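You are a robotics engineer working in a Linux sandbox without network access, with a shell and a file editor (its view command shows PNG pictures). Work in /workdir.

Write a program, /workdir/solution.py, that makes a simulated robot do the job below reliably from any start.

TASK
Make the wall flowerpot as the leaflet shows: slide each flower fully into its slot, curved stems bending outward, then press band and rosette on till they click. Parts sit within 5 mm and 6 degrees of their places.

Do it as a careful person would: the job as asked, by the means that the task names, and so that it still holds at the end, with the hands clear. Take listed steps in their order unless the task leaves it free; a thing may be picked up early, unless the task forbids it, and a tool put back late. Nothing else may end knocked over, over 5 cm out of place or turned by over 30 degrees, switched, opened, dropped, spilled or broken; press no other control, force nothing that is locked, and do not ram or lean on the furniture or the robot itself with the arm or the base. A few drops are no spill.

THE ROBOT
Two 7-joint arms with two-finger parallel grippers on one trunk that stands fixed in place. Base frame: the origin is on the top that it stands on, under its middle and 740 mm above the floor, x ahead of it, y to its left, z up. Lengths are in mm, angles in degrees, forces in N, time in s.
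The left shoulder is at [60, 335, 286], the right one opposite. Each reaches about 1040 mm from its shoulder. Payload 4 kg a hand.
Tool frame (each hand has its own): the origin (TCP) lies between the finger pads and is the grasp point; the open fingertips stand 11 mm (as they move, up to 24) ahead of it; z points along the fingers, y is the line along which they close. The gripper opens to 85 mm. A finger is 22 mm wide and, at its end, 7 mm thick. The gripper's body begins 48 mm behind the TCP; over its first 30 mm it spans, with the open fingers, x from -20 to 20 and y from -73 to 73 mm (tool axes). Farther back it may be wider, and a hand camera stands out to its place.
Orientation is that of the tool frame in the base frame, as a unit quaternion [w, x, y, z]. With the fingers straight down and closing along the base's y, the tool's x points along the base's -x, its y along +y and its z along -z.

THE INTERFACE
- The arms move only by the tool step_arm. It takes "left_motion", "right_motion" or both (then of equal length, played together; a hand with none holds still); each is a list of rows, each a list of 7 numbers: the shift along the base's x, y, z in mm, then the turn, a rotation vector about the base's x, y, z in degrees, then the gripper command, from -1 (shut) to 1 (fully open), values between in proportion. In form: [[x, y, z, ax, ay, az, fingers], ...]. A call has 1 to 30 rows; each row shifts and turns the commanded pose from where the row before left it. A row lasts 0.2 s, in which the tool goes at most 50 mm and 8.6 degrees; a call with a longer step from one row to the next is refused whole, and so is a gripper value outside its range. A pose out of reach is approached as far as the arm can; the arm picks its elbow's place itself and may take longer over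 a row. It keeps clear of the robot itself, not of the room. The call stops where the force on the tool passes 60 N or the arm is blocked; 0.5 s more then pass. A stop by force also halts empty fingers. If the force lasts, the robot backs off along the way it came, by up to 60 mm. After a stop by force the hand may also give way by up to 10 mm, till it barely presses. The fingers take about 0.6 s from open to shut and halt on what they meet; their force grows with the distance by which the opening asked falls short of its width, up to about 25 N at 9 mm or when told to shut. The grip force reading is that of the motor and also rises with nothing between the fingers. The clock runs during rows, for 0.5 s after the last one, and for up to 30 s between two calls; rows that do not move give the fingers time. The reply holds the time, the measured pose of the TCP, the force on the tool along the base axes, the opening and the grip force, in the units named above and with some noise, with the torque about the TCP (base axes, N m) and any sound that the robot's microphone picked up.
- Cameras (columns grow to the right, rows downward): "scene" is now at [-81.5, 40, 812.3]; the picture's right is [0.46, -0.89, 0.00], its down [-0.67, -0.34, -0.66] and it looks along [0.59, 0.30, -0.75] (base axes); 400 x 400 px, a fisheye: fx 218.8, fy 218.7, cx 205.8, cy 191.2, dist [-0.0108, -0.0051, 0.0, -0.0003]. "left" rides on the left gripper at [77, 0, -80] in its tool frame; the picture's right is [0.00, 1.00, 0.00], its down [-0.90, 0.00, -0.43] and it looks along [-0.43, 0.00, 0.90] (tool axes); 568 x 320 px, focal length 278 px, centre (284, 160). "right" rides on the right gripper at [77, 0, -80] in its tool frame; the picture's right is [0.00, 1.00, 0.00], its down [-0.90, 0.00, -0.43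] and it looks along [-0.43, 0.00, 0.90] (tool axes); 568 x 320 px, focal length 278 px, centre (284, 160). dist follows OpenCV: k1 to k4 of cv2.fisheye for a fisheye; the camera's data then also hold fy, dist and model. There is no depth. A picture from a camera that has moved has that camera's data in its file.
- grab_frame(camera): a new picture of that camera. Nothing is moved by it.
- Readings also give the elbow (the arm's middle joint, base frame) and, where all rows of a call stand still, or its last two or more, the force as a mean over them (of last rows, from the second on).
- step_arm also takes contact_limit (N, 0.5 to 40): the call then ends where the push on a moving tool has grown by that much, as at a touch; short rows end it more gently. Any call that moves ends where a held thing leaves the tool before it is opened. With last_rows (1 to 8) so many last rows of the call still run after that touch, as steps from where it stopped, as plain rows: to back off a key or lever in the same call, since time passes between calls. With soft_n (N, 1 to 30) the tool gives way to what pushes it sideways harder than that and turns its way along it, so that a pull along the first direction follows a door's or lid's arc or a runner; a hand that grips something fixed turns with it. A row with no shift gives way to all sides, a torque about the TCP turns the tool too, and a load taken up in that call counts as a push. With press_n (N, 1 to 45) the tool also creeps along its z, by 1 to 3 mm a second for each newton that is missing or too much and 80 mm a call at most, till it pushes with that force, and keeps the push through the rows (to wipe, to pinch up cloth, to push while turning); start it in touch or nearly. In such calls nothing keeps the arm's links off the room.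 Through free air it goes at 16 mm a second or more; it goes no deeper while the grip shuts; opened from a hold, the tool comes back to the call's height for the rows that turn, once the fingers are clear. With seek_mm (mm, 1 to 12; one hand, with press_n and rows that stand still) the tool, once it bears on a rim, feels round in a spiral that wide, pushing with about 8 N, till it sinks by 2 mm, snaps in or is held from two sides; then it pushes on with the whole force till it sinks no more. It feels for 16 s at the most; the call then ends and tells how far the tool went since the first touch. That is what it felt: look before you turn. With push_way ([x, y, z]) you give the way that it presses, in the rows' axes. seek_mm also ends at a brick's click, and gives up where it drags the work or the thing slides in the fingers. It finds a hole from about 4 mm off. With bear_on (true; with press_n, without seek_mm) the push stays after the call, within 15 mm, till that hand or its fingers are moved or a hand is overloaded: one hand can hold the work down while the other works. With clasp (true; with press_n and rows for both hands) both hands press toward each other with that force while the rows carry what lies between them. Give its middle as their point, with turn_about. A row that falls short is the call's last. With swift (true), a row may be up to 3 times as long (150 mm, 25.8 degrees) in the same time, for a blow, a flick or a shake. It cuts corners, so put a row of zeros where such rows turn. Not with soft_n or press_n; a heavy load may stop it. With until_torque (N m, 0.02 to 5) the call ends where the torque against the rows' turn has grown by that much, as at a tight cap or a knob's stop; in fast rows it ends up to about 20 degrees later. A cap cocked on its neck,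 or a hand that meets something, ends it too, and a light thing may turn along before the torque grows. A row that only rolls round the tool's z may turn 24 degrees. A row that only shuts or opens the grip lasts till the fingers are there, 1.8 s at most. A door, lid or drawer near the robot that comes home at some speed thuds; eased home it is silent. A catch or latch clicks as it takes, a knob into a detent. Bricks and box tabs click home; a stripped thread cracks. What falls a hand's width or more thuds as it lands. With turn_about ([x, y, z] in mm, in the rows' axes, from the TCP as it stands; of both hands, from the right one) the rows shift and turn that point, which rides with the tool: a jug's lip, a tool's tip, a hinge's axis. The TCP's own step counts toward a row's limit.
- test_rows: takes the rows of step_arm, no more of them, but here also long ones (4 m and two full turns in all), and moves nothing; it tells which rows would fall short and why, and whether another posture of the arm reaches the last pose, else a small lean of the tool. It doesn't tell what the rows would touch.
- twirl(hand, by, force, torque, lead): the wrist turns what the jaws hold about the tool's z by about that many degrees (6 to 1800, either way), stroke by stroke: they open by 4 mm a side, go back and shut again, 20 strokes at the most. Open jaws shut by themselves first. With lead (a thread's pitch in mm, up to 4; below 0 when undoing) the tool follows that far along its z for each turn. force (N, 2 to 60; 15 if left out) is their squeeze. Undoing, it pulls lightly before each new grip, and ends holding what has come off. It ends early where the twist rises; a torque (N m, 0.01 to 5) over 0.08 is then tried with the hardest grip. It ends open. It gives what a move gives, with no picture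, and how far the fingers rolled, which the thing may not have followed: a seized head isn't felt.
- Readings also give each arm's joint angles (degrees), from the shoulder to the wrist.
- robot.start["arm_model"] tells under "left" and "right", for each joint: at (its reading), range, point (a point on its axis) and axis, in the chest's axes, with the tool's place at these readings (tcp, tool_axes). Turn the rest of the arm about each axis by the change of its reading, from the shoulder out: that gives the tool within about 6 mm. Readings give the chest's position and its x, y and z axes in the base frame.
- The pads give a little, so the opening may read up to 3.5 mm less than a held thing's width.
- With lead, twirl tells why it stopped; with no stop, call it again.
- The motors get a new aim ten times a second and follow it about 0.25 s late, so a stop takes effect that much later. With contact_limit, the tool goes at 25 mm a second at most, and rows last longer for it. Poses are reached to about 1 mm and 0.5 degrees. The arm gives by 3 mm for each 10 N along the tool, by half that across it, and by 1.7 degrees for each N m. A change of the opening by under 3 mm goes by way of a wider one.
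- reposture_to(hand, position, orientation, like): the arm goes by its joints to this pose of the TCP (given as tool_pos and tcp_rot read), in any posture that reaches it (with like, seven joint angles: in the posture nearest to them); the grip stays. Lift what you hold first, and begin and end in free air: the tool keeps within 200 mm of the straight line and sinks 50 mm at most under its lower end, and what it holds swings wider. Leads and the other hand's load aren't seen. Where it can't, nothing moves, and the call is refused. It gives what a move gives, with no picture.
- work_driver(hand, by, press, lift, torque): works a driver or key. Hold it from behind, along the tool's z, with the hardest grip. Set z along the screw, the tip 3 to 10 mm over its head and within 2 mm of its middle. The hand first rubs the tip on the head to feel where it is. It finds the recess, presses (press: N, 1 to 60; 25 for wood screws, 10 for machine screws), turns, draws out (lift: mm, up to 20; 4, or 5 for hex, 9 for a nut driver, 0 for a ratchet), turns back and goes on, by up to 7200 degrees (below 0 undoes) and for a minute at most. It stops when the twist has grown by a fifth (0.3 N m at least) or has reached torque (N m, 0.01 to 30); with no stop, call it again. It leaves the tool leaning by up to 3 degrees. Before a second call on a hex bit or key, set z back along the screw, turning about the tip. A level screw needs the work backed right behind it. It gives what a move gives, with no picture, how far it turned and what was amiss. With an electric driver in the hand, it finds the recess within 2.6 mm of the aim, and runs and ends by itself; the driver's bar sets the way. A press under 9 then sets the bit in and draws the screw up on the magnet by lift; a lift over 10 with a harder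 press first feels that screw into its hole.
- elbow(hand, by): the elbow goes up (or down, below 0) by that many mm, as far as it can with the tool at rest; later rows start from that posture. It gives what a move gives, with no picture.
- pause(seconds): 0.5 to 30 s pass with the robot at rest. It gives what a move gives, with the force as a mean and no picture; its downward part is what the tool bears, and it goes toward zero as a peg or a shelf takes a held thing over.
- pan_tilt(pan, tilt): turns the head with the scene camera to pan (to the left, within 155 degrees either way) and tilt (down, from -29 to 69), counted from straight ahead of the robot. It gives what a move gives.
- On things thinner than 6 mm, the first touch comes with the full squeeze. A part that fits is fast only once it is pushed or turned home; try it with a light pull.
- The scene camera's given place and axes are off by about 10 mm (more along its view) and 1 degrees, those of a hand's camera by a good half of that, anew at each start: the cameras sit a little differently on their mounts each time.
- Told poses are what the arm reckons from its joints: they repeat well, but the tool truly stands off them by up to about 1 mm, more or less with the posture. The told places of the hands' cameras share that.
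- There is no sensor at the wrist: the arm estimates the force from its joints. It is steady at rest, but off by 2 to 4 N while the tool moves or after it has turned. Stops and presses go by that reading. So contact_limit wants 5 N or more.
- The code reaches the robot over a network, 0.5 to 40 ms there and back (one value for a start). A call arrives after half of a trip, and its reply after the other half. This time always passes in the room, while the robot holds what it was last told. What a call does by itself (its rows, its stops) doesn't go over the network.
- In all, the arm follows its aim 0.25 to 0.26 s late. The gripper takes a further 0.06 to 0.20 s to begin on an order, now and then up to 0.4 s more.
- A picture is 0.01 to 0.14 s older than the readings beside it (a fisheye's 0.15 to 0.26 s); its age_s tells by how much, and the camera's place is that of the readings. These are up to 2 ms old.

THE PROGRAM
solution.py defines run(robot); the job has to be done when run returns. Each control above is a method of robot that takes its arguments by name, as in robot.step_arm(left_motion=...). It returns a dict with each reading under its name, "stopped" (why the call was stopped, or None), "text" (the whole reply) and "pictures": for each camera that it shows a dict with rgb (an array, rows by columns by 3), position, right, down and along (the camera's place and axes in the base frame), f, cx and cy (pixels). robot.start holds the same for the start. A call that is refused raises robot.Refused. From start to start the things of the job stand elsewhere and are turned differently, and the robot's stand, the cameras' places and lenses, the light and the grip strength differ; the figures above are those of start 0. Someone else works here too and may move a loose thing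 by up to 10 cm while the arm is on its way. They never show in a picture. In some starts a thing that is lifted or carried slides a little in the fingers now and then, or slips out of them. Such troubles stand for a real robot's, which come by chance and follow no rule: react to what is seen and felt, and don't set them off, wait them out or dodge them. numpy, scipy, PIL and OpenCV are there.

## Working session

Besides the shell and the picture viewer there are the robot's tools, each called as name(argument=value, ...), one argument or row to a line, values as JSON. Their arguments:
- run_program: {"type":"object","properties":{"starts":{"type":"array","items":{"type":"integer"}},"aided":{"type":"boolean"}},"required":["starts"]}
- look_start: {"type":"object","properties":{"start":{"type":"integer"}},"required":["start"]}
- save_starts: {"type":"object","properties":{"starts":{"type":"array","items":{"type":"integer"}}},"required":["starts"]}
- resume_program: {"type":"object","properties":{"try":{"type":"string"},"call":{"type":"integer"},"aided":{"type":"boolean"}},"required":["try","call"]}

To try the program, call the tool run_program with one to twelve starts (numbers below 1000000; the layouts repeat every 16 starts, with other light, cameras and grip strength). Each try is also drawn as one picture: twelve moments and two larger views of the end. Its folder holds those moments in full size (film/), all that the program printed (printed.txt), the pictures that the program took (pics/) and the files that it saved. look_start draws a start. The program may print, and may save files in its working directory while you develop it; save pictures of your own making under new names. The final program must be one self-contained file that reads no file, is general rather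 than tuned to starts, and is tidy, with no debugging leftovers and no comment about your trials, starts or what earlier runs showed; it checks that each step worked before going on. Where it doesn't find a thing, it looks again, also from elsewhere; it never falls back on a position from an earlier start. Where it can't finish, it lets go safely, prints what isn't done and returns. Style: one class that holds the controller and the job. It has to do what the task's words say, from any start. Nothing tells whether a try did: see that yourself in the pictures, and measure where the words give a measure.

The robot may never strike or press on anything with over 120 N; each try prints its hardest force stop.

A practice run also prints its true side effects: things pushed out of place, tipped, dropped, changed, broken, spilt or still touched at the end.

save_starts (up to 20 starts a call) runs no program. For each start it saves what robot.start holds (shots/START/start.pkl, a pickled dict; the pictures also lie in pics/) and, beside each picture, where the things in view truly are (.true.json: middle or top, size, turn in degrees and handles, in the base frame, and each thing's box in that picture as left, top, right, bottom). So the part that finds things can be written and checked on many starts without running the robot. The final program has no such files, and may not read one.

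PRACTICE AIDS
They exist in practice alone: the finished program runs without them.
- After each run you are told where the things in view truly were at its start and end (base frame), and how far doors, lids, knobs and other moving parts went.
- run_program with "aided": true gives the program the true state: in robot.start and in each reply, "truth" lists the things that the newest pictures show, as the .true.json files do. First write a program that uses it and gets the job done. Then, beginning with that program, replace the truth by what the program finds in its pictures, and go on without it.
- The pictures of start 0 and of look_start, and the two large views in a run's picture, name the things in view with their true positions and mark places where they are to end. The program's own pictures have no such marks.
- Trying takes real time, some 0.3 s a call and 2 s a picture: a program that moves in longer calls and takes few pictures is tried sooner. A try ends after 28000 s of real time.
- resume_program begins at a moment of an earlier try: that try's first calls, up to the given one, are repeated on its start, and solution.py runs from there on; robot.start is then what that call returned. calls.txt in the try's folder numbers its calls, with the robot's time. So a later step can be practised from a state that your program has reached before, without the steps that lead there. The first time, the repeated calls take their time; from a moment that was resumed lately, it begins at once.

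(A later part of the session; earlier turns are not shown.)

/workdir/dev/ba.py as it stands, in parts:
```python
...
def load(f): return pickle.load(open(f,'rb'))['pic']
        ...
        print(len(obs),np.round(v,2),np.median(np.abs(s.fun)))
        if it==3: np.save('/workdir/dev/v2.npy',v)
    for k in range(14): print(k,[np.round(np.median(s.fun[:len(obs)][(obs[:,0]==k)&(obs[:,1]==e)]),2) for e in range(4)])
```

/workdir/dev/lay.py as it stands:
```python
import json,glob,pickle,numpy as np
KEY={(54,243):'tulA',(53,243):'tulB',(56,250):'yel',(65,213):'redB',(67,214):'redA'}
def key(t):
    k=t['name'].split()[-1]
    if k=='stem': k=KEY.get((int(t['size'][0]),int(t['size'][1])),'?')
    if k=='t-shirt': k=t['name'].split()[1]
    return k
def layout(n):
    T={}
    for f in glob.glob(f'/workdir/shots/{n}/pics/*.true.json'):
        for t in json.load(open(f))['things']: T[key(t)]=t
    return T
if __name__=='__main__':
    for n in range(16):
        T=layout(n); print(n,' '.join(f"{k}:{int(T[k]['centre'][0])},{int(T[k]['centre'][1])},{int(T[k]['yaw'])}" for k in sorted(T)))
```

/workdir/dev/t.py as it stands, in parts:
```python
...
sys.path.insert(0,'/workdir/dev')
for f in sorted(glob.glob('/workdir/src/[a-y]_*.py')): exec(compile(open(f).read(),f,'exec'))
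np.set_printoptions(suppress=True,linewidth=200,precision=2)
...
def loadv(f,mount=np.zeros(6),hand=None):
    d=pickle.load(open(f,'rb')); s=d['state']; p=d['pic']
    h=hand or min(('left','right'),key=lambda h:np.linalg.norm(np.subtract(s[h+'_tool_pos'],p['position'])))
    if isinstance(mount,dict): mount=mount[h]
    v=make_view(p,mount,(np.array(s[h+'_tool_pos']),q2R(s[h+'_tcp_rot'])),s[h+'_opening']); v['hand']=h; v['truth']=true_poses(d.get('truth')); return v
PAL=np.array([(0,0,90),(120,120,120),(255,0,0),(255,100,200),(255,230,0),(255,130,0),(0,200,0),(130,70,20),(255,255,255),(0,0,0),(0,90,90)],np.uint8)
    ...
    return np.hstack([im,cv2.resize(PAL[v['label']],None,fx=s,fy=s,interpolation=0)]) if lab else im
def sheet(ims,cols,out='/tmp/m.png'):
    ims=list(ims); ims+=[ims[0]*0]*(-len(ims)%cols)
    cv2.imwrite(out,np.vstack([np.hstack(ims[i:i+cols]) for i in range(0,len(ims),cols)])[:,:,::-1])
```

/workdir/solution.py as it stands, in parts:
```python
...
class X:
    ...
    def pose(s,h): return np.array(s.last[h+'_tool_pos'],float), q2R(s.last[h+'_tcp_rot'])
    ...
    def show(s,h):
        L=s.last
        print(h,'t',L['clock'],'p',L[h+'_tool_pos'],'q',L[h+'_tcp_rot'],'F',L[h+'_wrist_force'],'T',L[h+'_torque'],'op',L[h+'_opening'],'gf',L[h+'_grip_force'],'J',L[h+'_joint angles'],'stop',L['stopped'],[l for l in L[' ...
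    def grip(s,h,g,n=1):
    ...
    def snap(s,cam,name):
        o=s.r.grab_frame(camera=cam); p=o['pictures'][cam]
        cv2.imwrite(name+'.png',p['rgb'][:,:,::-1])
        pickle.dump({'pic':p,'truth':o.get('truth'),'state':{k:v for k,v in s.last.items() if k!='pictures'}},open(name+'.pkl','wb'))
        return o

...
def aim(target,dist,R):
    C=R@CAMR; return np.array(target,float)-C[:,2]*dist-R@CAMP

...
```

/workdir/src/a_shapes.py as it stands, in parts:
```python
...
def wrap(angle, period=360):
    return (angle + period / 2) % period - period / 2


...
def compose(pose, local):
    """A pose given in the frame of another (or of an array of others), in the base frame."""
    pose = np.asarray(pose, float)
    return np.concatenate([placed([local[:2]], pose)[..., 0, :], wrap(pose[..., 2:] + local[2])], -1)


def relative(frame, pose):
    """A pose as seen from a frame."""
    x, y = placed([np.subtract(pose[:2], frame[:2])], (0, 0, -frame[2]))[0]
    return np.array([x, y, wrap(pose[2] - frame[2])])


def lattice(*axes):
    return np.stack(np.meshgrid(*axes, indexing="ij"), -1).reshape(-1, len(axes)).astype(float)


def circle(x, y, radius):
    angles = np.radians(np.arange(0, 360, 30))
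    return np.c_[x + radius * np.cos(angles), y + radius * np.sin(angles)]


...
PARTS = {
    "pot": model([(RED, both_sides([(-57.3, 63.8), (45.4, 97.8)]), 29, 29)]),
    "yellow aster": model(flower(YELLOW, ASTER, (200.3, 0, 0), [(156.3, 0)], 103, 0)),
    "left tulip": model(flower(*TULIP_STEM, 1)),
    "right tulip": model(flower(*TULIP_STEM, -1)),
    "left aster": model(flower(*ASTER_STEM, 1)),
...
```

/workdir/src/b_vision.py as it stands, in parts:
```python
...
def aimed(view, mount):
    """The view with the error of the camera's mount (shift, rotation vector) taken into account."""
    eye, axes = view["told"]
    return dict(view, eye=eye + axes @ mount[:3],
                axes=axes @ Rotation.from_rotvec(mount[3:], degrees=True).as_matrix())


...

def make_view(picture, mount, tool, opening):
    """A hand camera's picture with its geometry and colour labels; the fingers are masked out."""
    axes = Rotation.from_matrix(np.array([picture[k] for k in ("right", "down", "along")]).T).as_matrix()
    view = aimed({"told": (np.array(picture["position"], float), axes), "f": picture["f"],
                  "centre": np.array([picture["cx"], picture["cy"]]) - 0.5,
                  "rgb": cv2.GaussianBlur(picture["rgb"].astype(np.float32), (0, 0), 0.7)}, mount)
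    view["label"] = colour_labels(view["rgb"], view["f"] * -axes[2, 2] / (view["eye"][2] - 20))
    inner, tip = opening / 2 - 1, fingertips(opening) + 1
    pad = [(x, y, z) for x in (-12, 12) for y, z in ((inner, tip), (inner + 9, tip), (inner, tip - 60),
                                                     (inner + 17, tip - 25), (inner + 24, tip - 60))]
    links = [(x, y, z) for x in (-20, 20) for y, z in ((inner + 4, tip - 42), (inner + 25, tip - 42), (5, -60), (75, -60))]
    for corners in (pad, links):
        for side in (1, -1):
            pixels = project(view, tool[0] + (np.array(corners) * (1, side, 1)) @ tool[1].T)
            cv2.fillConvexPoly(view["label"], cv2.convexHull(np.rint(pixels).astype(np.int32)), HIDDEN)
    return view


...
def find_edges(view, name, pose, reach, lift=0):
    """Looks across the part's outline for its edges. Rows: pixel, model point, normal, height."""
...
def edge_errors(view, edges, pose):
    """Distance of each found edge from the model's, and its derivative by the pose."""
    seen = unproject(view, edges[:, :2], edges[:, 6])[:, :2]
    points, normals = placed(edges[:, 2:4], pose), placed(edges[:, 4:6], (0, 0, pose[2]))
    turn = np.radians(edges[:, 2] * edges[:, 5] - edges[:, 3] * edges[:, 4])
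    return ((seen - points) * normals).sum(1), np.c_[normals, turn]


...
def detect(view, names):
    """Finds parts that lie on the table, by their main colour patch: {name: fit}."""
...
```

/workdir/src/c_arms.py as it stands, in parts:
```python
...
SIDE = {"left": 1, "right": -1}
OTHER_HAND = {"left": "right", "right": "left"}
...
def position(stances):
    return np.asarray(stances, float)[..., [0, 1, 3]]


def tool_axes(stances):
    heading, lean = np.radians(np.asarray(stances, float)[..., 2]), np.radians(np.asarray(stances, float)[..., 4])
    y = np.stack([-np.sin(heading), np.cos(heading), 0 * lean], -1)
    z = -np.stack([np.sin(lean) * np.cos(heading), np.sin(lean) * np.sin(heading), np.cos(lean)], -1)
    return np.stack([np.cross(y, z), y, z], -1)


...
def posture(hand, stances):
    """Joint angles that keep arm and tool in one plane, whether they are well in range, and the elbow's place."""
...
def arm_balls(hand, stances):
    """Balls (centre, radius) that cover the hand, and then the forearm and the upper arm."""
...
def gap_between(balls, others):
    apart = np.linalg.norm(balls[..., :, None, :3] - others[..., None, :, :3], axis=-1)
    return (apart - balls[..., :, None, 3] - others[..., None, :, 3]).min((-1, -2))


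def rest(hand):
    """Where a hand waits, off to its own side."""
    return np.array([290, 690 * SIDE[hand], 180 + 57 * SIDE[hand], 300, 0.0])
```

```bash
cd /workdir; cat >> src/b_vision.py <<'E'


def calibrate(sightings, mounts):
    """Solves for the mount errors with which all sightings (view, name, fit) agree on where the parts lie."""
    poses, tracks = [], []
    for view, name, fit in sorted(sightings, key=lambda sighting: sighting[2]["spread"]):
        same = [k for k, (other, pose) in enumerate(poses) if other == name and near(pose, fit["pose"], 40, 8)]
        if not same:
            poses.append((name, fit["pose"]))
        scale = view["f"] / np.linalg.norm(view["eye"] - (*fit["pose"][:2], 0))
        tracks.append((view, fit["edges"], same[0] if same else len(poses) - 1, scale))

    def errors(unknowns):
        mount = dict(zip(mounts, unknowns[:12].reshape(2, 6)))
        return [scale * edge_errors(aimed(view, mount[view["hand"]]), edges, unknowns[12:].reshape(-1, 3)[k])[0]
                for view, edges, k, scale in tracks]

    unknowns = np.concatenate([*mounts.values(), *(pose for _, pose in poses)])
    for _ in range(2):
        unknowns = least_squares(lambda x: np.concatenate(errors(x) + [x[:12] * np.tile([0.3] * 3 + [3] * 3, 2)]),
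                                 unknowns, loss="soft_l1", f_scale=0.4, max_nfev=30, ftol=1e-5).x
        misfit = np.array([np.median(np.abs(e)) for e in errors(unknowns)])
        tracks = [track for track, m in zip(tracks, misfit) if m < 3 * np.median(misfit) + 0.2]
    return dict(zip(mounts, unknowns[:12].reshape(2, 6)))
E
python - <<'E'
s=open('/workdir/src/a_shapes.py').read()
s=s.replace('''def lattice(''','''def near(pose, other, distance, angle, period=360):
    return (np.hypot(*np.subtract(pose[:2], other[:2])) < distance
            and abs(wrap(pose[2] - other[2], period)) < angle)


def lattice(''')
open('/workdir/src/a_shapes.py','w').write(s)
s=open('/workdir/src/b_vision.py').read()
s=s.replace("def make_view(picture, mount, tool, opening):","def make_view(hand, picture, mount, tool, opening):").replace('''view = aimed({"told"''','''view = aimed({"hand": hand, "told"''')
open('/workdir/src/b_vision.py','w').write(s)
s=open('/workdir/dev/t.py').read()
s=s.replace("make_view(p,","make_view(h,p,").replace("'/workdir/src/[a-y]_*.py'","'/workdir/src/[a-y]_*.py'")
open('/workdir/dev/t.py','w').write(s)
E
cat >> src/c_arms.py <<'E'


def viewpoints(point, headings, leans, height=260):
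    """Stances from which the camera, at a height above a point on the table, has it mid-picture."""
    heading, lean = lattice(headings, leans).T
    cos, sin = np.cos(np.radians(lean)), np.sin(np.radians(lean))
    ahead = 77 * cos - 80 * sin - height * np.tan(np.radians(25.5 - lean))
    return np.c_[point[0] + ahead * np.cos(np.radians(heading)), point[1] + ahead * np.sin(np.radians(heading)),
                 heading, height + 15 - 77 * sin - 80 * cos, lean]
E
cat > dev/ctl0.py <<'E'


import pickle, time
class Job:
    def __init__(self, robot):
        self.robot, self.state = robot, robot.start
        self.aim = {hand: self.tool(hand) for hand in SIDE}
        self.fingers = {hand: 1.0 for hand in SIDE}
        self.mounts = {hand: np.zeros(6) for hand in SIDE}
        self.n = 0; self.T = {}
        self.logf = open('log.txt', 'w')
    def log(self, *a):
        print(*[np.round(x, 1) if isinstance(x, (np.ndarray, float)) else x for x in a], file=self.logf, flush=True)
    def show(self, h, tag=''):
        L = self.state
        self.log(tag, h, 't', L['clock'], 'p', L[h+'_tool_pos'], 'err', self.tool(h)[0]-self.aim[h][0], 'F', L[h+'_wrist_force'], 'T', L[h+'_torque'], 'op', L[h+'_opening'], 'stop', L['stopped'],
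                 {k: v for k, v in L.items() if k not in self.robot.start and k not in ('truth',)})
    def tool(self, hand):
        w, x, y, z = self.state[hand + "_tcp_rot"]
        return np.array(self.state[hand + "_tool_pos"], float), Rotation.from_quat([x, y, z, w]).as_matrix()
    def swing(self, hand, stance):
        x, y, z, w = Rotation.from_matrix(tool_axes(stance)).as_quat()
        self.state = self.robot.reposture_to(hand=hand, position=position(stance).tolist(), orientation=[float(v) for v in (w, x, y, z)],
                                             like=np.clip(posture(hand, stance)[0], -174, 174).tolist())
        self.aim[hand] = position(stance), tool_axes(stance); self.show(hand, 'swing')
        if self.state["stopped"]: self.aim[hand] = self.tool(hand)
    def move(self, hand, stance, step=40, **options):
        shift = position(stance) - self.aim[hand][0]
        turn = Rotation.from_matrix(tool_axes(stance) @ self.aim[hand][1].T).as_rotvec(degrees=True)
        count = min(30, int(max(np.linalg.norm(shift) / step, np.linalg.norm(turn) / 8)) + 1)
        row = np.r_[shift / count, turn / count, self.fingers[hand]].tolist()
        self.state = self.robot.step_arm(**{hand + "_motion": [row] * count}, **options)
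        self.aim[hand] = position(stance), tool_axes(stance); self.show(hand, 'move')
        if self.state["stopped"] or 'soft_n' in options or 'press_n' in options: self.aim[hand] = self.tool(hand)
    def stay(self, hand, rows, **options):
        self.state = self.robot.step_arm(**{hand + "_motion": [[0] * 6 + [self.fingers[hand]]] * rows}, **options); self.show(hand, 'stay')
        if options: self.aim[hand] = self.tool(hand)
    def grip(self, hand, opening):
        self.fingers[hand] = float(np.clip(opening / 42.5 - 1, -1, 1)); self.stay(hand, 1)
    def look(self, hand):
        o = self.robot.grab_frame(camera=hand); p = o["pictures"][hand]
        pickle.dump({'pic': p, 'truth': o.get('truth'), 'mount': self.mounts[hand], 'hand': hand, 'state': {k: v for k, v in self.state.items() if k != 'pictures'}}, open(f'p{self.n:03d}.pkl', 'wb')); self.log('look', hand, self.n); self.n += 1
        self.truth = o.get('truth')
        return make_view(hand, p, self.mounts[hand], self.tool(hand), self.state[hand + "_opening"])
    def survey(self):
        sightings = []
        def note(hand, stance):
            self.swing(hand, stance); view = self.look(hand)
            sightings.extend((view, n, f) for n, f in detect(view, list(PARTS)).items() if f['score'] > 0.7 and f['seen'] > 0.6 and n != 'rosette')
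        self.swing('right', rest('right'))
        for hand, stops in (('left', (800, 480, 160)), ('right', (-480, -160, 160))):
            for y in stops: note(hand, np.array([370, y, 180, 420, 5.]))
            best = None
            for _, n, f in sightings:
                ring = viewpoints(compose(f['pose'], (*PARTS[n]['anchor'] / 2, 0)), np.arange(0, 360, 15), [15], 280)
                q, ok, _ = posture(hand, ring); ok &= ring[:, 0] > 150
                ok &= gap_between(arm_balls(hand, ring), arm_balls(OTHER_HAND[hand], rest(OTHER_HAND[hand]))) > 30
                sc = ok.sum() + 2 * (n == 'pot') - 3 * (n == 'band')
                if best is None or sc > best[0]: best = sc, n, ring[ok][np.argsort(q[ok, 6])]
            self.log('ring', *best[:2])
            for k in np.linspace(1, len(best[2]) - 2, 4).round().astype(int): note(hand, best[2][k])
            self.swing(hand, rest(hand))
        t = time.time(); self.mounts = calibrate(sightings, self.mounts); self.log(self.mounts, time.time() - t)
E
cat > dev/e10.py <<'E'
def run(robot):
    j=Job(robot); j.survey()
E
cat src/[a-c]_*.py dev/ctl0.py dev/e10.py > solution.py
```

```text
(no output)
```

run_program(
  starts=[0,1,2,3,4,5,6,7],
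  aided=true,
)

```text
start 0: the program ran to its end; ended at 108 s after 31 calls; force stops 0; side effects: none; picture: runs/014_start0/film.png
truly, at the start (base frame, mm): slotted flowerpot middle [338.0, 402.0, 19.0], turned -101.0 degrees; tulip stem middle [255.0, 77.0, 11.0], turned 91.0 degrees; aster stem middle [219.0, 803.0, 11.0], turned 84.0 degrees; tulip stem middle [265.0, 688.0, 11.0], turned 93.0 degrees; aster stem middle [177.0, 194.0, 11.0], turned 78.0 degrees; scalloped rim band middle [190.0, -67.0, 6.0], turned 123.0 degrees; foam rosette middle [303.0, -6.0, 8.0], turned 7.0 degrees; folded white t-shirt middle [301.0, -325.0, 30.0], turned 91.0 degrees; folded blue t-shirt middle [306.0, -319.0, 10.0], turned 89.0 degrees
truly, at the end (base frame, mm): slotted flowerpot middle [338.0, 402.0, 19.0], turned -101.0 degrees; aster stem middle [163.0, 484.0, 11.0], turned 16.0 degrees; tulip stem middle [255.0, 77.0, 11.0], turned 91.0 degrees; aster stem middle [219.0, 803.0, 11.0], turned 84.0 degrees; tulip stem middle [265.0, 688.0, 11.0], turned 93.0 degrees; aster stem middle [177.0, 194.0, 11.0], turned 78.0 degrees; scalloped rim band middle [190.0, -67.0, 6.0], turned 123.0 degrees; foam rosette middle [303.0, -6.0, 8.0], turned 7.0 degrees

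start 1: the program ran to its end; ended at 100 s after 31 calls; force stops 0; side effects: none; picture: runs/014_start1/film.png
truly, at the start (base frame, mm): slotted flowerpot middle [204.0, 542.0, 19.0], turned -11.0 degrees; aster stem middle [223.0, 710.0, 11.0], turned 115.0 degrees; tulip stem middle [303.0, 250.0, 11.0], turned 86.0 degrees; aster stem middle [306.0, 999.0, 11.0], turned 85.0 degrees; tulip stem middle [253.0, 888.0, 11.0], turned 88.0 degrees; aster stem middle [250.0, 381.0, 11.0], turned 72.0 degrees; scalloped rim band middle [184.0, 115.0, 6.0], turned -52.0 degrees; foam rosette middle [411.0, 514.0, 8.0], turned -143.0 degrees; folded white t-shirt middle [301.0, -125.0, 30.0], turned 91.0 degrees; folded blue t-shirt middle [306.0, -119.0, 10.0], turned 89.0 degrees
truly, at the end (base frame, mm): slotted flowerpot middle [204.0, 542.0, 19.0], turned -11.0 degrees; aster stem middle [223.0, 710.0, 11.0], turned 115.0 degrees; tulip stem middle [303.0, 250.0, 11.0], turned 86.0 degrees; aster stem middle [306.0, 999.0, 11.0], turned 85.0 degrees; tulip stem middle [253.0, 888.0, 11.0], turned 88.0 degrees; aster stem middle [250.0, 381.0, 11.0], turned 72.0 degrees; scalloped rim band middle [184.0, 115.0, 6.0], turned -52.0 degrees; foam rosette middle [411.0, 514.0, 8.0], turned -143.0 degrees; leaflet middle [-97.0, 680.0, 133.0], turned 82.0 degrees

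start 2: the program ran to its end; ended at 104 s after 31 calls; force stops 0; side effects: none; picture: runs/014_start2/film.png
truly, at the start (base frame, mm): slotted flowerpot middle [347.0, 164.0, 19.0], turned 81.0 degrees; aster stem middle [322.0, 332.0, 11.0], turned 85.0 degrees; tulip stem middle [301.0, -102.0, 11.0], turned 89.0 degrees; aster stem middle [201.0, 546.0, 11.0], turned 99.0 degrees; tulip stem middle [278.0, 445.0, 11.0], turned 85.0 degrees; aster stem middle [246.0, -9.0, 11.0], turned 98.0 degrees; scalloped rim band middle [287.0, -286.0, 6.0], turned 72.0 degrees; foam rosette middle [195.0, 150.0, 8.0], turned -37.0 degrees
truly, at the end (base frame, mm): slotted flowerpot middle [347.0, 164.0, 19.0], turned 81.0 degrees; aster stem middle [322.0, 332.0, 11.0], turned 85.0 degrees; tulip stem middle [301.0, -102.0, 11.0], turned 89.0 degrees; aster stem middle [201.0, 546.0, 11.0], turned 99.0 degrees; tulip stem middle [278.0, 445.0, 11.0], turned 85.0 degrees; aster stem middle [246.0, -9.0, 11.0], turned 98.0 degrees; scalloped rim band middle [287.0, -286.0, 6.0], turned 72.0 degrees; foam rosette middle [195.0, 150.0, 8.0], turned -37.0 degrees; folded white t-shirt middle [301.0, -525.0, 30.0], turned 91.0 degrees; folded blue t-shirt middle [306.0, -519.0, 10.0], turned 89.0 degrees

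start 3: the program ran to its end; ended at 108 s after 31 calls; force stops 0; side effects: none; picture: runs/014_start3/film.png
truly, at the start (base frame, mm): slotted flowerpot middle [285.0, 534.0, 19.0], turned 161.0 degrees; aster stem middle [279.0, 686.0, 11.0], turned -86.0 degrees; tulip stem middle [247.0, 195.0, 11.0], turned 102.0 degrees; aster stem middle [222.0, 972.0, 11.0], turned 86.0 degrees; tulip stem middle [200.0, 848.0, 11.0], turned 74.0 degrees; aster stem middle [264.0, 316.0, 11.0], turned 92.0 degrees; scalloped rim band middle [230.0, 37.0, 6.0], turned -124.0 degrees; foam rosette middle [66.0, 608.0, 8.0], turned -113.0 degrees; folded white t-shirt middle [251.0, -175.0, 30.0], turned 91.0 degrees; folded blue t-shirt middle [256.0, -169.0, 10.0], turned 89.0 degrees
truly, at the end (base frame, mm): slotted flowerpot middle [285.0, 534.0, 19.0], turned 161.0 degrees; aster stem middle [279.0, 686.0, 11.0], turned -86.0 degrees; tulip stem middle [247.0, 195.0, 11.0], turned 102.0 degrees; aster stem middle [222.0, 972.0, 11.0], turned 86.0 degrees; tulip stem middle [200.0, 848.0, 11.0], turned 74.0 degrees; aster stem middle [264.0, 316.0, 11.0], turned 92.0 degrees; scalloped rim band middle [230.0, 37.0, 6.0], turned -124.0 degrees; foam rosette middle [66.0, 608.0, 8.0], turned -113.0 degrees; leaflet middle [-97.0, 664.0, 133.0], turned 96.0 degrees

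start 4: the program ran to its end; ended at 102 s after 31 calls; force stops 0; side effects: none; picture: runs/014_start4/film.png
truly, at the start (base frame, mm): slotted flowerpot middle [231.0, 140.0, 19.0], turned -92.0 degrees; aster stem middle [442.0, 340.0, 11.0], turned 167.0 degrees; tulip stem middle [230.0, -152.0, 11.0], turned 90.0 degrees; aster stem middle [221.0, 605.0, 11.0], turned 91.0 degrees; tulip stem middle [223.0, 449.0, 11.0], turned 66.0 degrees; aster stem middle [301.0, -71.0, 11.0], turned 90.0 degrees; scalloped rim band middle [350.0, -220.0, 6.0], turned -178.0 degrees; foam rosette middle [393.0, 142.0, 8.0], turned 34.0 degrees
truly, at the end (base frame, mm): slotted flowerpot middle [231.0, 140.0, 19.0], turned -92.0 degrees; aster stem middle [442.0, 340.0, 11.0], turned 167.0 degrees; tulip stem middle [230.0, -152.0, 11.0], turned 90.0 degrees; aster stem middle [221.0, 605.0, 11.0], turned 91.0 degrees; tulip stem middle [223.0, 449.0, 11.0], turned 66.0 degrees; aster stem middle [301.0, -71.0, 11.0], turned 90.0 degrees; scalloped rim band middle [350.0, -220.0, 6.0], turned -178.0 degrees; foam rosette middle [393.0, 142.0, 8.0], turned 34.0 degrees; folded white t-shirt middle [301.0, -525.0, 30.0], turned 91.0 degrees; folded blue t-shirt middle [307.0, -519.0, 10.0], turned 89.0 degrees

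start 5: the program ran to its end; ended at 107 s after 31 calls; force stops 0; side effects: none; picture: runs/014_start5/film.png
truly, at the start (base frame, mm): slotted flowerpot middle [267.0, 480.0, 19.0], turned -176.0 degrees; aster stem middle [177.0, 629.0, 11.0], turned 77.0 degrees; tulip stem middle [162.0, 111.0, 11.0], turned 93.0 degrees; aster stem middle [155.0, 872.0, 11.0], turned 88.0 degrees; tulip stem middle [239.0, 751.0, 11.0], turned 101.0 degrees; aster stem middle [137.0, 223.0, 11.0], turned 88.0 degrees; scalloped rim band middle [159.0, -45.0, 6.0], turned 146.0 degrees; foam rosette middle [307.0, 353.0, 8.0], turned -146.0 degrees; folded white t-shirt middle [251.0, -275.0, 30.0], turned 91.0 degrees; folded blue t-shirt middle [256.0, -269.0, 10.0], turned 89.0 degrees
truly, at the end (base frame, mm): slotted flowerpot middle [267.0, 480.0, 19.0], turned -176.0 degrees; aster stem middle [177.0, 629.0, 11.0], turned 77.0 degrees; tulip stem middle [162.0, 111.0, 11.0], turned 93.0 degrees; aster stem middle [155.0, 872.0, 11.0], turned 88.0 degrees; tulip stem middle [239.0, 751.0, 11.0], turned 101.0 degrees; aster stem middle [137.0, 223.0, 11.0], turned 88.0 degrees; scalloped rim band middle [159.0, -45.0, 6.0], turned 146.0 degrees; foam rosette middle [307.0, 353.0, 8.0], turned -146.0 degrees

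start 6: the program ran to its end; ended at 94 s after 31 calls; force stops 0; side effects: none; picture: runs/014_start6/film.png
truly, at the start (base frame, mm): slotted flowerpot middle [281.0, 504.0, 19.0], turned -4.0 degrees; aster stem middle [273.0, 637.0, 11.0], turned 98.0 degrees; tulip stem middle [158.0, 238.0, 11.0], turned -90.0 degrees; aster stem middle [151.0, 947.0, 11.0], turned 82.0 degrees; tulip stem middle [253.0, 834.0, 11.0], turned 96.0 degrees; aster stem middle [262.0, 342.0, 11.0], turned 85.0 degrees; scalloped rim band middle [240.0, 52.0, 6.0], turned -166.0 degrees; foam rosette middle [98.0, 553.0, 8.0], turned 134.0 degrees; leaflet middle [-67.0, 628.0, 133.0], turned 94.0 degrees; folded white t-shirt middle [251.0, -175.0, 30.0], turned 91.0 degrees; folded blue t-shirt middle [256.0, -169.0, 10.0], turned 89.0 degrees
truly, at the end (base frame, mm): slotted flowerpot middle [281.0, 504.0, 19.0], turned -4.0 degrees; aster stem middle [273.0, 637.0, 11.0], turned 98.0 degrees; tulip stem middle [158.0, 238.0, 11.0], turned -90.0 degrees; aster stem middle [151.0, 947.0, 11.0], turned 82.0 degrees; tulip stem middle [253.0, 834.0, 11.0], turned 96.0 degrees; aster stem middle [262.0, 342.0, 11.0], turned 85.0 degrees; scalloped rim band middle [240.0, 52.0, 6.0], turned -166.0 degrees; foam rosette middle [98.0, 553.0, 8.0], turned 134.0 degrees; leaflet middle [-67.0, 628.0, 133.0], turned 94.0 degrees

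start 7: the program ran to its end; ended at 108 s after 31 calls; force stops 0; side effects: none; picture: runs/014_start7/film.png
truly, at the start (base frame, mm): slotted flowerpot middle [366.0, 558.0, 19.0], turned 94.0 degrees; aster stem middle [288.0, 777.0, 11.0], turned 92.0 degrees; tulip stem middle [260.0, 294.0, 11.0], turned 86.0 degrees; aster stem middle [263.0, 987.0, 11.0], turned 96.0 degrees; tulip stem middle [245.0, 876.0, 11.0], turned 91.0 degrees; aster stem middle [278.0, 387.0, 11.0], turned 95.0 degrees; scalloped rim band middle [226.0, 113.0, 6.0], turned 114.0 degrees; foam rosette middle [221.0, 611.0, 8.0], turned -129.0 degrees; folded white t-shirt middle [301.0, -125.0, 30.0], turned 91.0 degrees; folded blue t-shirt middle [306.0, -119.0, 10.0], turned 89.0 degrees
truly, at the end (base frame, mm): slotted flowerpot middle [366.0, 558.0, 19.0], turned 94.0 degrees; aster stem middle [288.0, 777.0, 11.0], turned 92.0 degrees; tulip stem middle [260.0, 294.0, 11.0], turned 86.0 degrees; aster stem middle [263.0, 987.0, 11.0], turned 96.0 degrees; tulip stem middle [245.0, 876.0, 11.0], turned 91.0 degrees; aster stem middle [278.0, 387.0, 11.0], turned 95.0 degrees; scalloped rim band middle [226.0, 113.0, 6.0], turned 114.0 degrees; foam rosette middle [221.0, 611.0, 8.0], turned -129.0 degrees; leaflet middle [-59.0, 647.0, 133.0], turned 106.0 degrees
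```

```bash
cd /workdir; tail -n1 runs/014_start0/log.txt; cat > /tmp/t4.py <<'E'
exec(open('/workdir/dev/t.py').read())
E={}
for n in range(8):
    fs=sorted(glob.glob(f'runs/014_start{n}/p0*.pkl')); M={h:np.zeros(6) for h in SIDE}; Ms=[]
    for it in range(2):
        V=[loadv(f,M) for f in fs]
        S=[(v,nm,f) for v in V for nm,f in detect(v,list(PARTS)).items() if f['score']>.7 and f['seen']>.6 and nm!='rosette']
        t=time.time(); M=calibrate(S,M); Ms.append(M)
    print(n,len(S),round(time.time()-t,1),M['left'],M['right'],'change',np.abs([M[h]-Ms[0][h] for h in M]).max(0))
    pickle.dump(M,open(f'runs/014_start{n}/mounts.pkl','wb'))
    for v,nm,f in S:
        if nm in v['truth'] and f['spread']<.45: E.setdefault(nm,[]).append(relative(v['truth'][nm],f['pose'])); E.setdefault((n,v['hand']),[]).append(compose(f['pose'],(100*(nm not in('pot','band')),0,0))-compose(v['truth'][nm],(100*(nm not in('pot','band')),0,0)))
for k,e in E.items(): print(k,len(e),np.median(e,0),np.std(e,0))
E
python /tmp/t4.py
```

```text
       -3.20555728e-01, -5.98712613e-03])} 1.5
0 33 0.8 [-4.16  1.88  1.76 -0.64 -0.6   0.05] [ 3.13 -2.63  6.4  -0.15 -0.32 -0.02] change [0.04 0.09 0.16 0.01 0.01 0.01]
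1 33 0.5 [-2.01 -4.87 -3.34  0.13 -0.69 -0.06] [-2.56 -0.79 10.58 -0.01 -0.6  -0.73] change [0.07 0.16 0.23 0.02 0.01 0.01]
2 37 0.8 [-8.85  0.57 -4.19  0.09 -0.8   0.22] [ 3.84 -1.84 -3.28 -0.17  0.82 -0.02] change [0.72 0.28 1.96 0.07 0.16 0.06]
3 37 0.4 [ 2.75  4.13 -2.25 -0.02  0.37 -0.51] [ 0.65 -8.14 -6.46 -0.27 -0.16  0.38] change [0.11 0.06 0.29 0.02 0.02 0.01]
4 35 0.5 [ -6.79   2.76 -16.44  -0.8   -0.05   0.12] [ 3.45  0.6  -3.35 -0.13 -0.37 -0.25] change [0.44 0.28 0.42 0.05 0.03 0.02]
5 39 0.6 [-0.84 -1.67 10.87 -0.33  0.03  0.32] [  0.87  -3.06 -10.12  -0.1    0.2    0.36] change [0.27 0.19 1.15 0.04 0.05 0.02]
6 39 0.5 [-0.72 -3.13  8.06  0.21 -0.19  0.32] [-2.    0.92 10.21 -0.22  0.01  0.17] change [0.15 0.26 0.23 0.02 0.02 0.04]
7 35 0.8 [ 6.15  2.99 -1.28  0.07 -0.47 -0.31] [-4.61 -0.53 -5.59 -0.   -0.32  0.29] change [0.09 0.11 0.09 0.02 0.01 0.02]
right tulip 10 [-1.53 -1.43  0.24] [0.41 1.01 0.21]
(0, 'left') 4 [1.65 1.99 0.3 ] [0.14 0.18 0.07]
left tulip 19 [-1.75  1.66  0.06] [0.52 1.35 0.33]
(0, 'right') 5 [ 0.81 -1.15  0.14] [0.44 0.25 0.17]
right aster 12 [-0.46  0.66 -0.04] [0.79 0.28 0.18]
left aster 14 [-0.39  0.72 -0.01] [0.51 0.87 0.41]
(1, 'left') 6 [-0.03 -1.23  0.31] [0.61 0.21 0.15]
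pot 25 [-0.59  0.19  0.36] [0.86 0.7  0.4 ]
(1, 'right') 6 [ 1.38 -1.63  0.09] [0.8  0.53 0.25]
band 8 [ 0.29 -0.19 -0.4 ] [0.74 0.36 0.29]
(2, 'left') 5 [ 1.58 -1.26  0.37] [0.4  1.71 0.43]
(2, 'right') 4 [0.18 0.29 0.43] [0.53 0.51 0.07]
(3, 'left') 6 [ 0.07  0.89 -0.33] [0.26 0.38 0.17]
(3, 'right') 8 [ 1.67 -0.67 -0.3 ] [0.89 0.48 0.32]
(4, 'left') 5 [0.42 0.78 0.49] [0.38 0.11 0.04]
yellow aster 4 [-0.29 -1.67  0.51] [0.31 0.06 0.04]
(4, 'right') 4 [-0.1   0.82  0.54] [0.37 0.35 0.08]
(5, 'left') 10 [ 0.64  0.05 -0.38] [0.66 0.53 0.28]
(5, 'right') 8 [ 2.04 -1.24 -0.11] [0.57 1.07 0.28]
(6, 'left') 6 [0.36 0.99 0.19] [0.26 0.21 0.23]
(6, 'right') 6 [-0.39 -0.61 -0.09] [0.53 0.86 0.1 ]
(7, 'left') 5 [ 0.24 -0.91 -0.25] [0.42 0.23 0.18]
(7, 'right') 4 [-0.5   0.22 -0.43] [0.12 0.16 0.03]
```

```bash
cd /workdir; cat > /tmp/t5.py <<'E'
exec(open('/workdir/dev/t.py').read())
R={}
def add(v):
    for nm,f in detect(v,list(PARTS)).items():
        if f['score']>.75 and f['seen']>.7 and np.linalg.norm(v['eye']-(*f['pose'][:2],0))<400:
            e=find_edges(v,nm,f['pose'],3); r=edge_errors(v,e,f['pose'])[0]; s=-1 if nm.startswith('right') else 1
            for q,x in zip(e,r): R.setdefault(nm.replace('right','left'),[]).append((q[2],q[3]*s,q[4],q[5]*s,q[6],x))
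for n in range(8):
    M=pickle.load(open(f'runs/014_start{n}/mounts.pkl','rb'))
    for f in sorted(glob.glob(f'runs/014_start{n}/p0*.pkl')): add(loadv(f,M))
m=np.load('dev/v2.npy')[:6]
for k in range(18): add(loadv(f'runs/005_start2/s{k:02d}.pkl',m))
im=np.full((900,1500,3),255,np.uint8)
for nm,o,s in (('yellow aster',(20,130),4),('left tulip',(20,420),4),('left aster',(20,780),4),('pot',(1270,250),2.2),('band',(1250,700),2.2),('rosette',(1400,700),3)):
    a=np.array(R[nm]); P=lambda p:(int(o[0]+p[0]*s),int(o[1]-p[1]*s))
    for q in PARTS[nm]['rim']: cv2.circle(im,P(q),1,(0,0,0),-1)
    t=cKDTree(a[:,:4]*(1,1,5,5))
    for q in PARTS[nm]['rim']:
        k=t.query_ball_point(q[:4]*(1,1,5,5),1.5)
        for top,c in((1,(255,0,0)),(0,(0,0,255))):
            kk=[i for i in k if (a[i,4]==q[5])==top]
            if len(kk)>2: cv2.line(im,P(q),P(q[:2]+q[2:4]*np.median(a[kk,5])*8),c,1)
    print(nm,len(a),np.median(a[:,5]).round(2),np.median(np.abs(a[:,5])).round(2))
cv2.imwrite('/tmp/m.png',im[:,:,::-1])
E
python /tmp/t5.py
```

```text
yellow aster 1523 -0.03 0.34
left tulip 7797 -0.06 0.31
left aster 7853 -0.05 0.36
pot 2603 0.12 0.26
band 1367 -0.1 0.3
rosette 1857 -0.07 0.42
```

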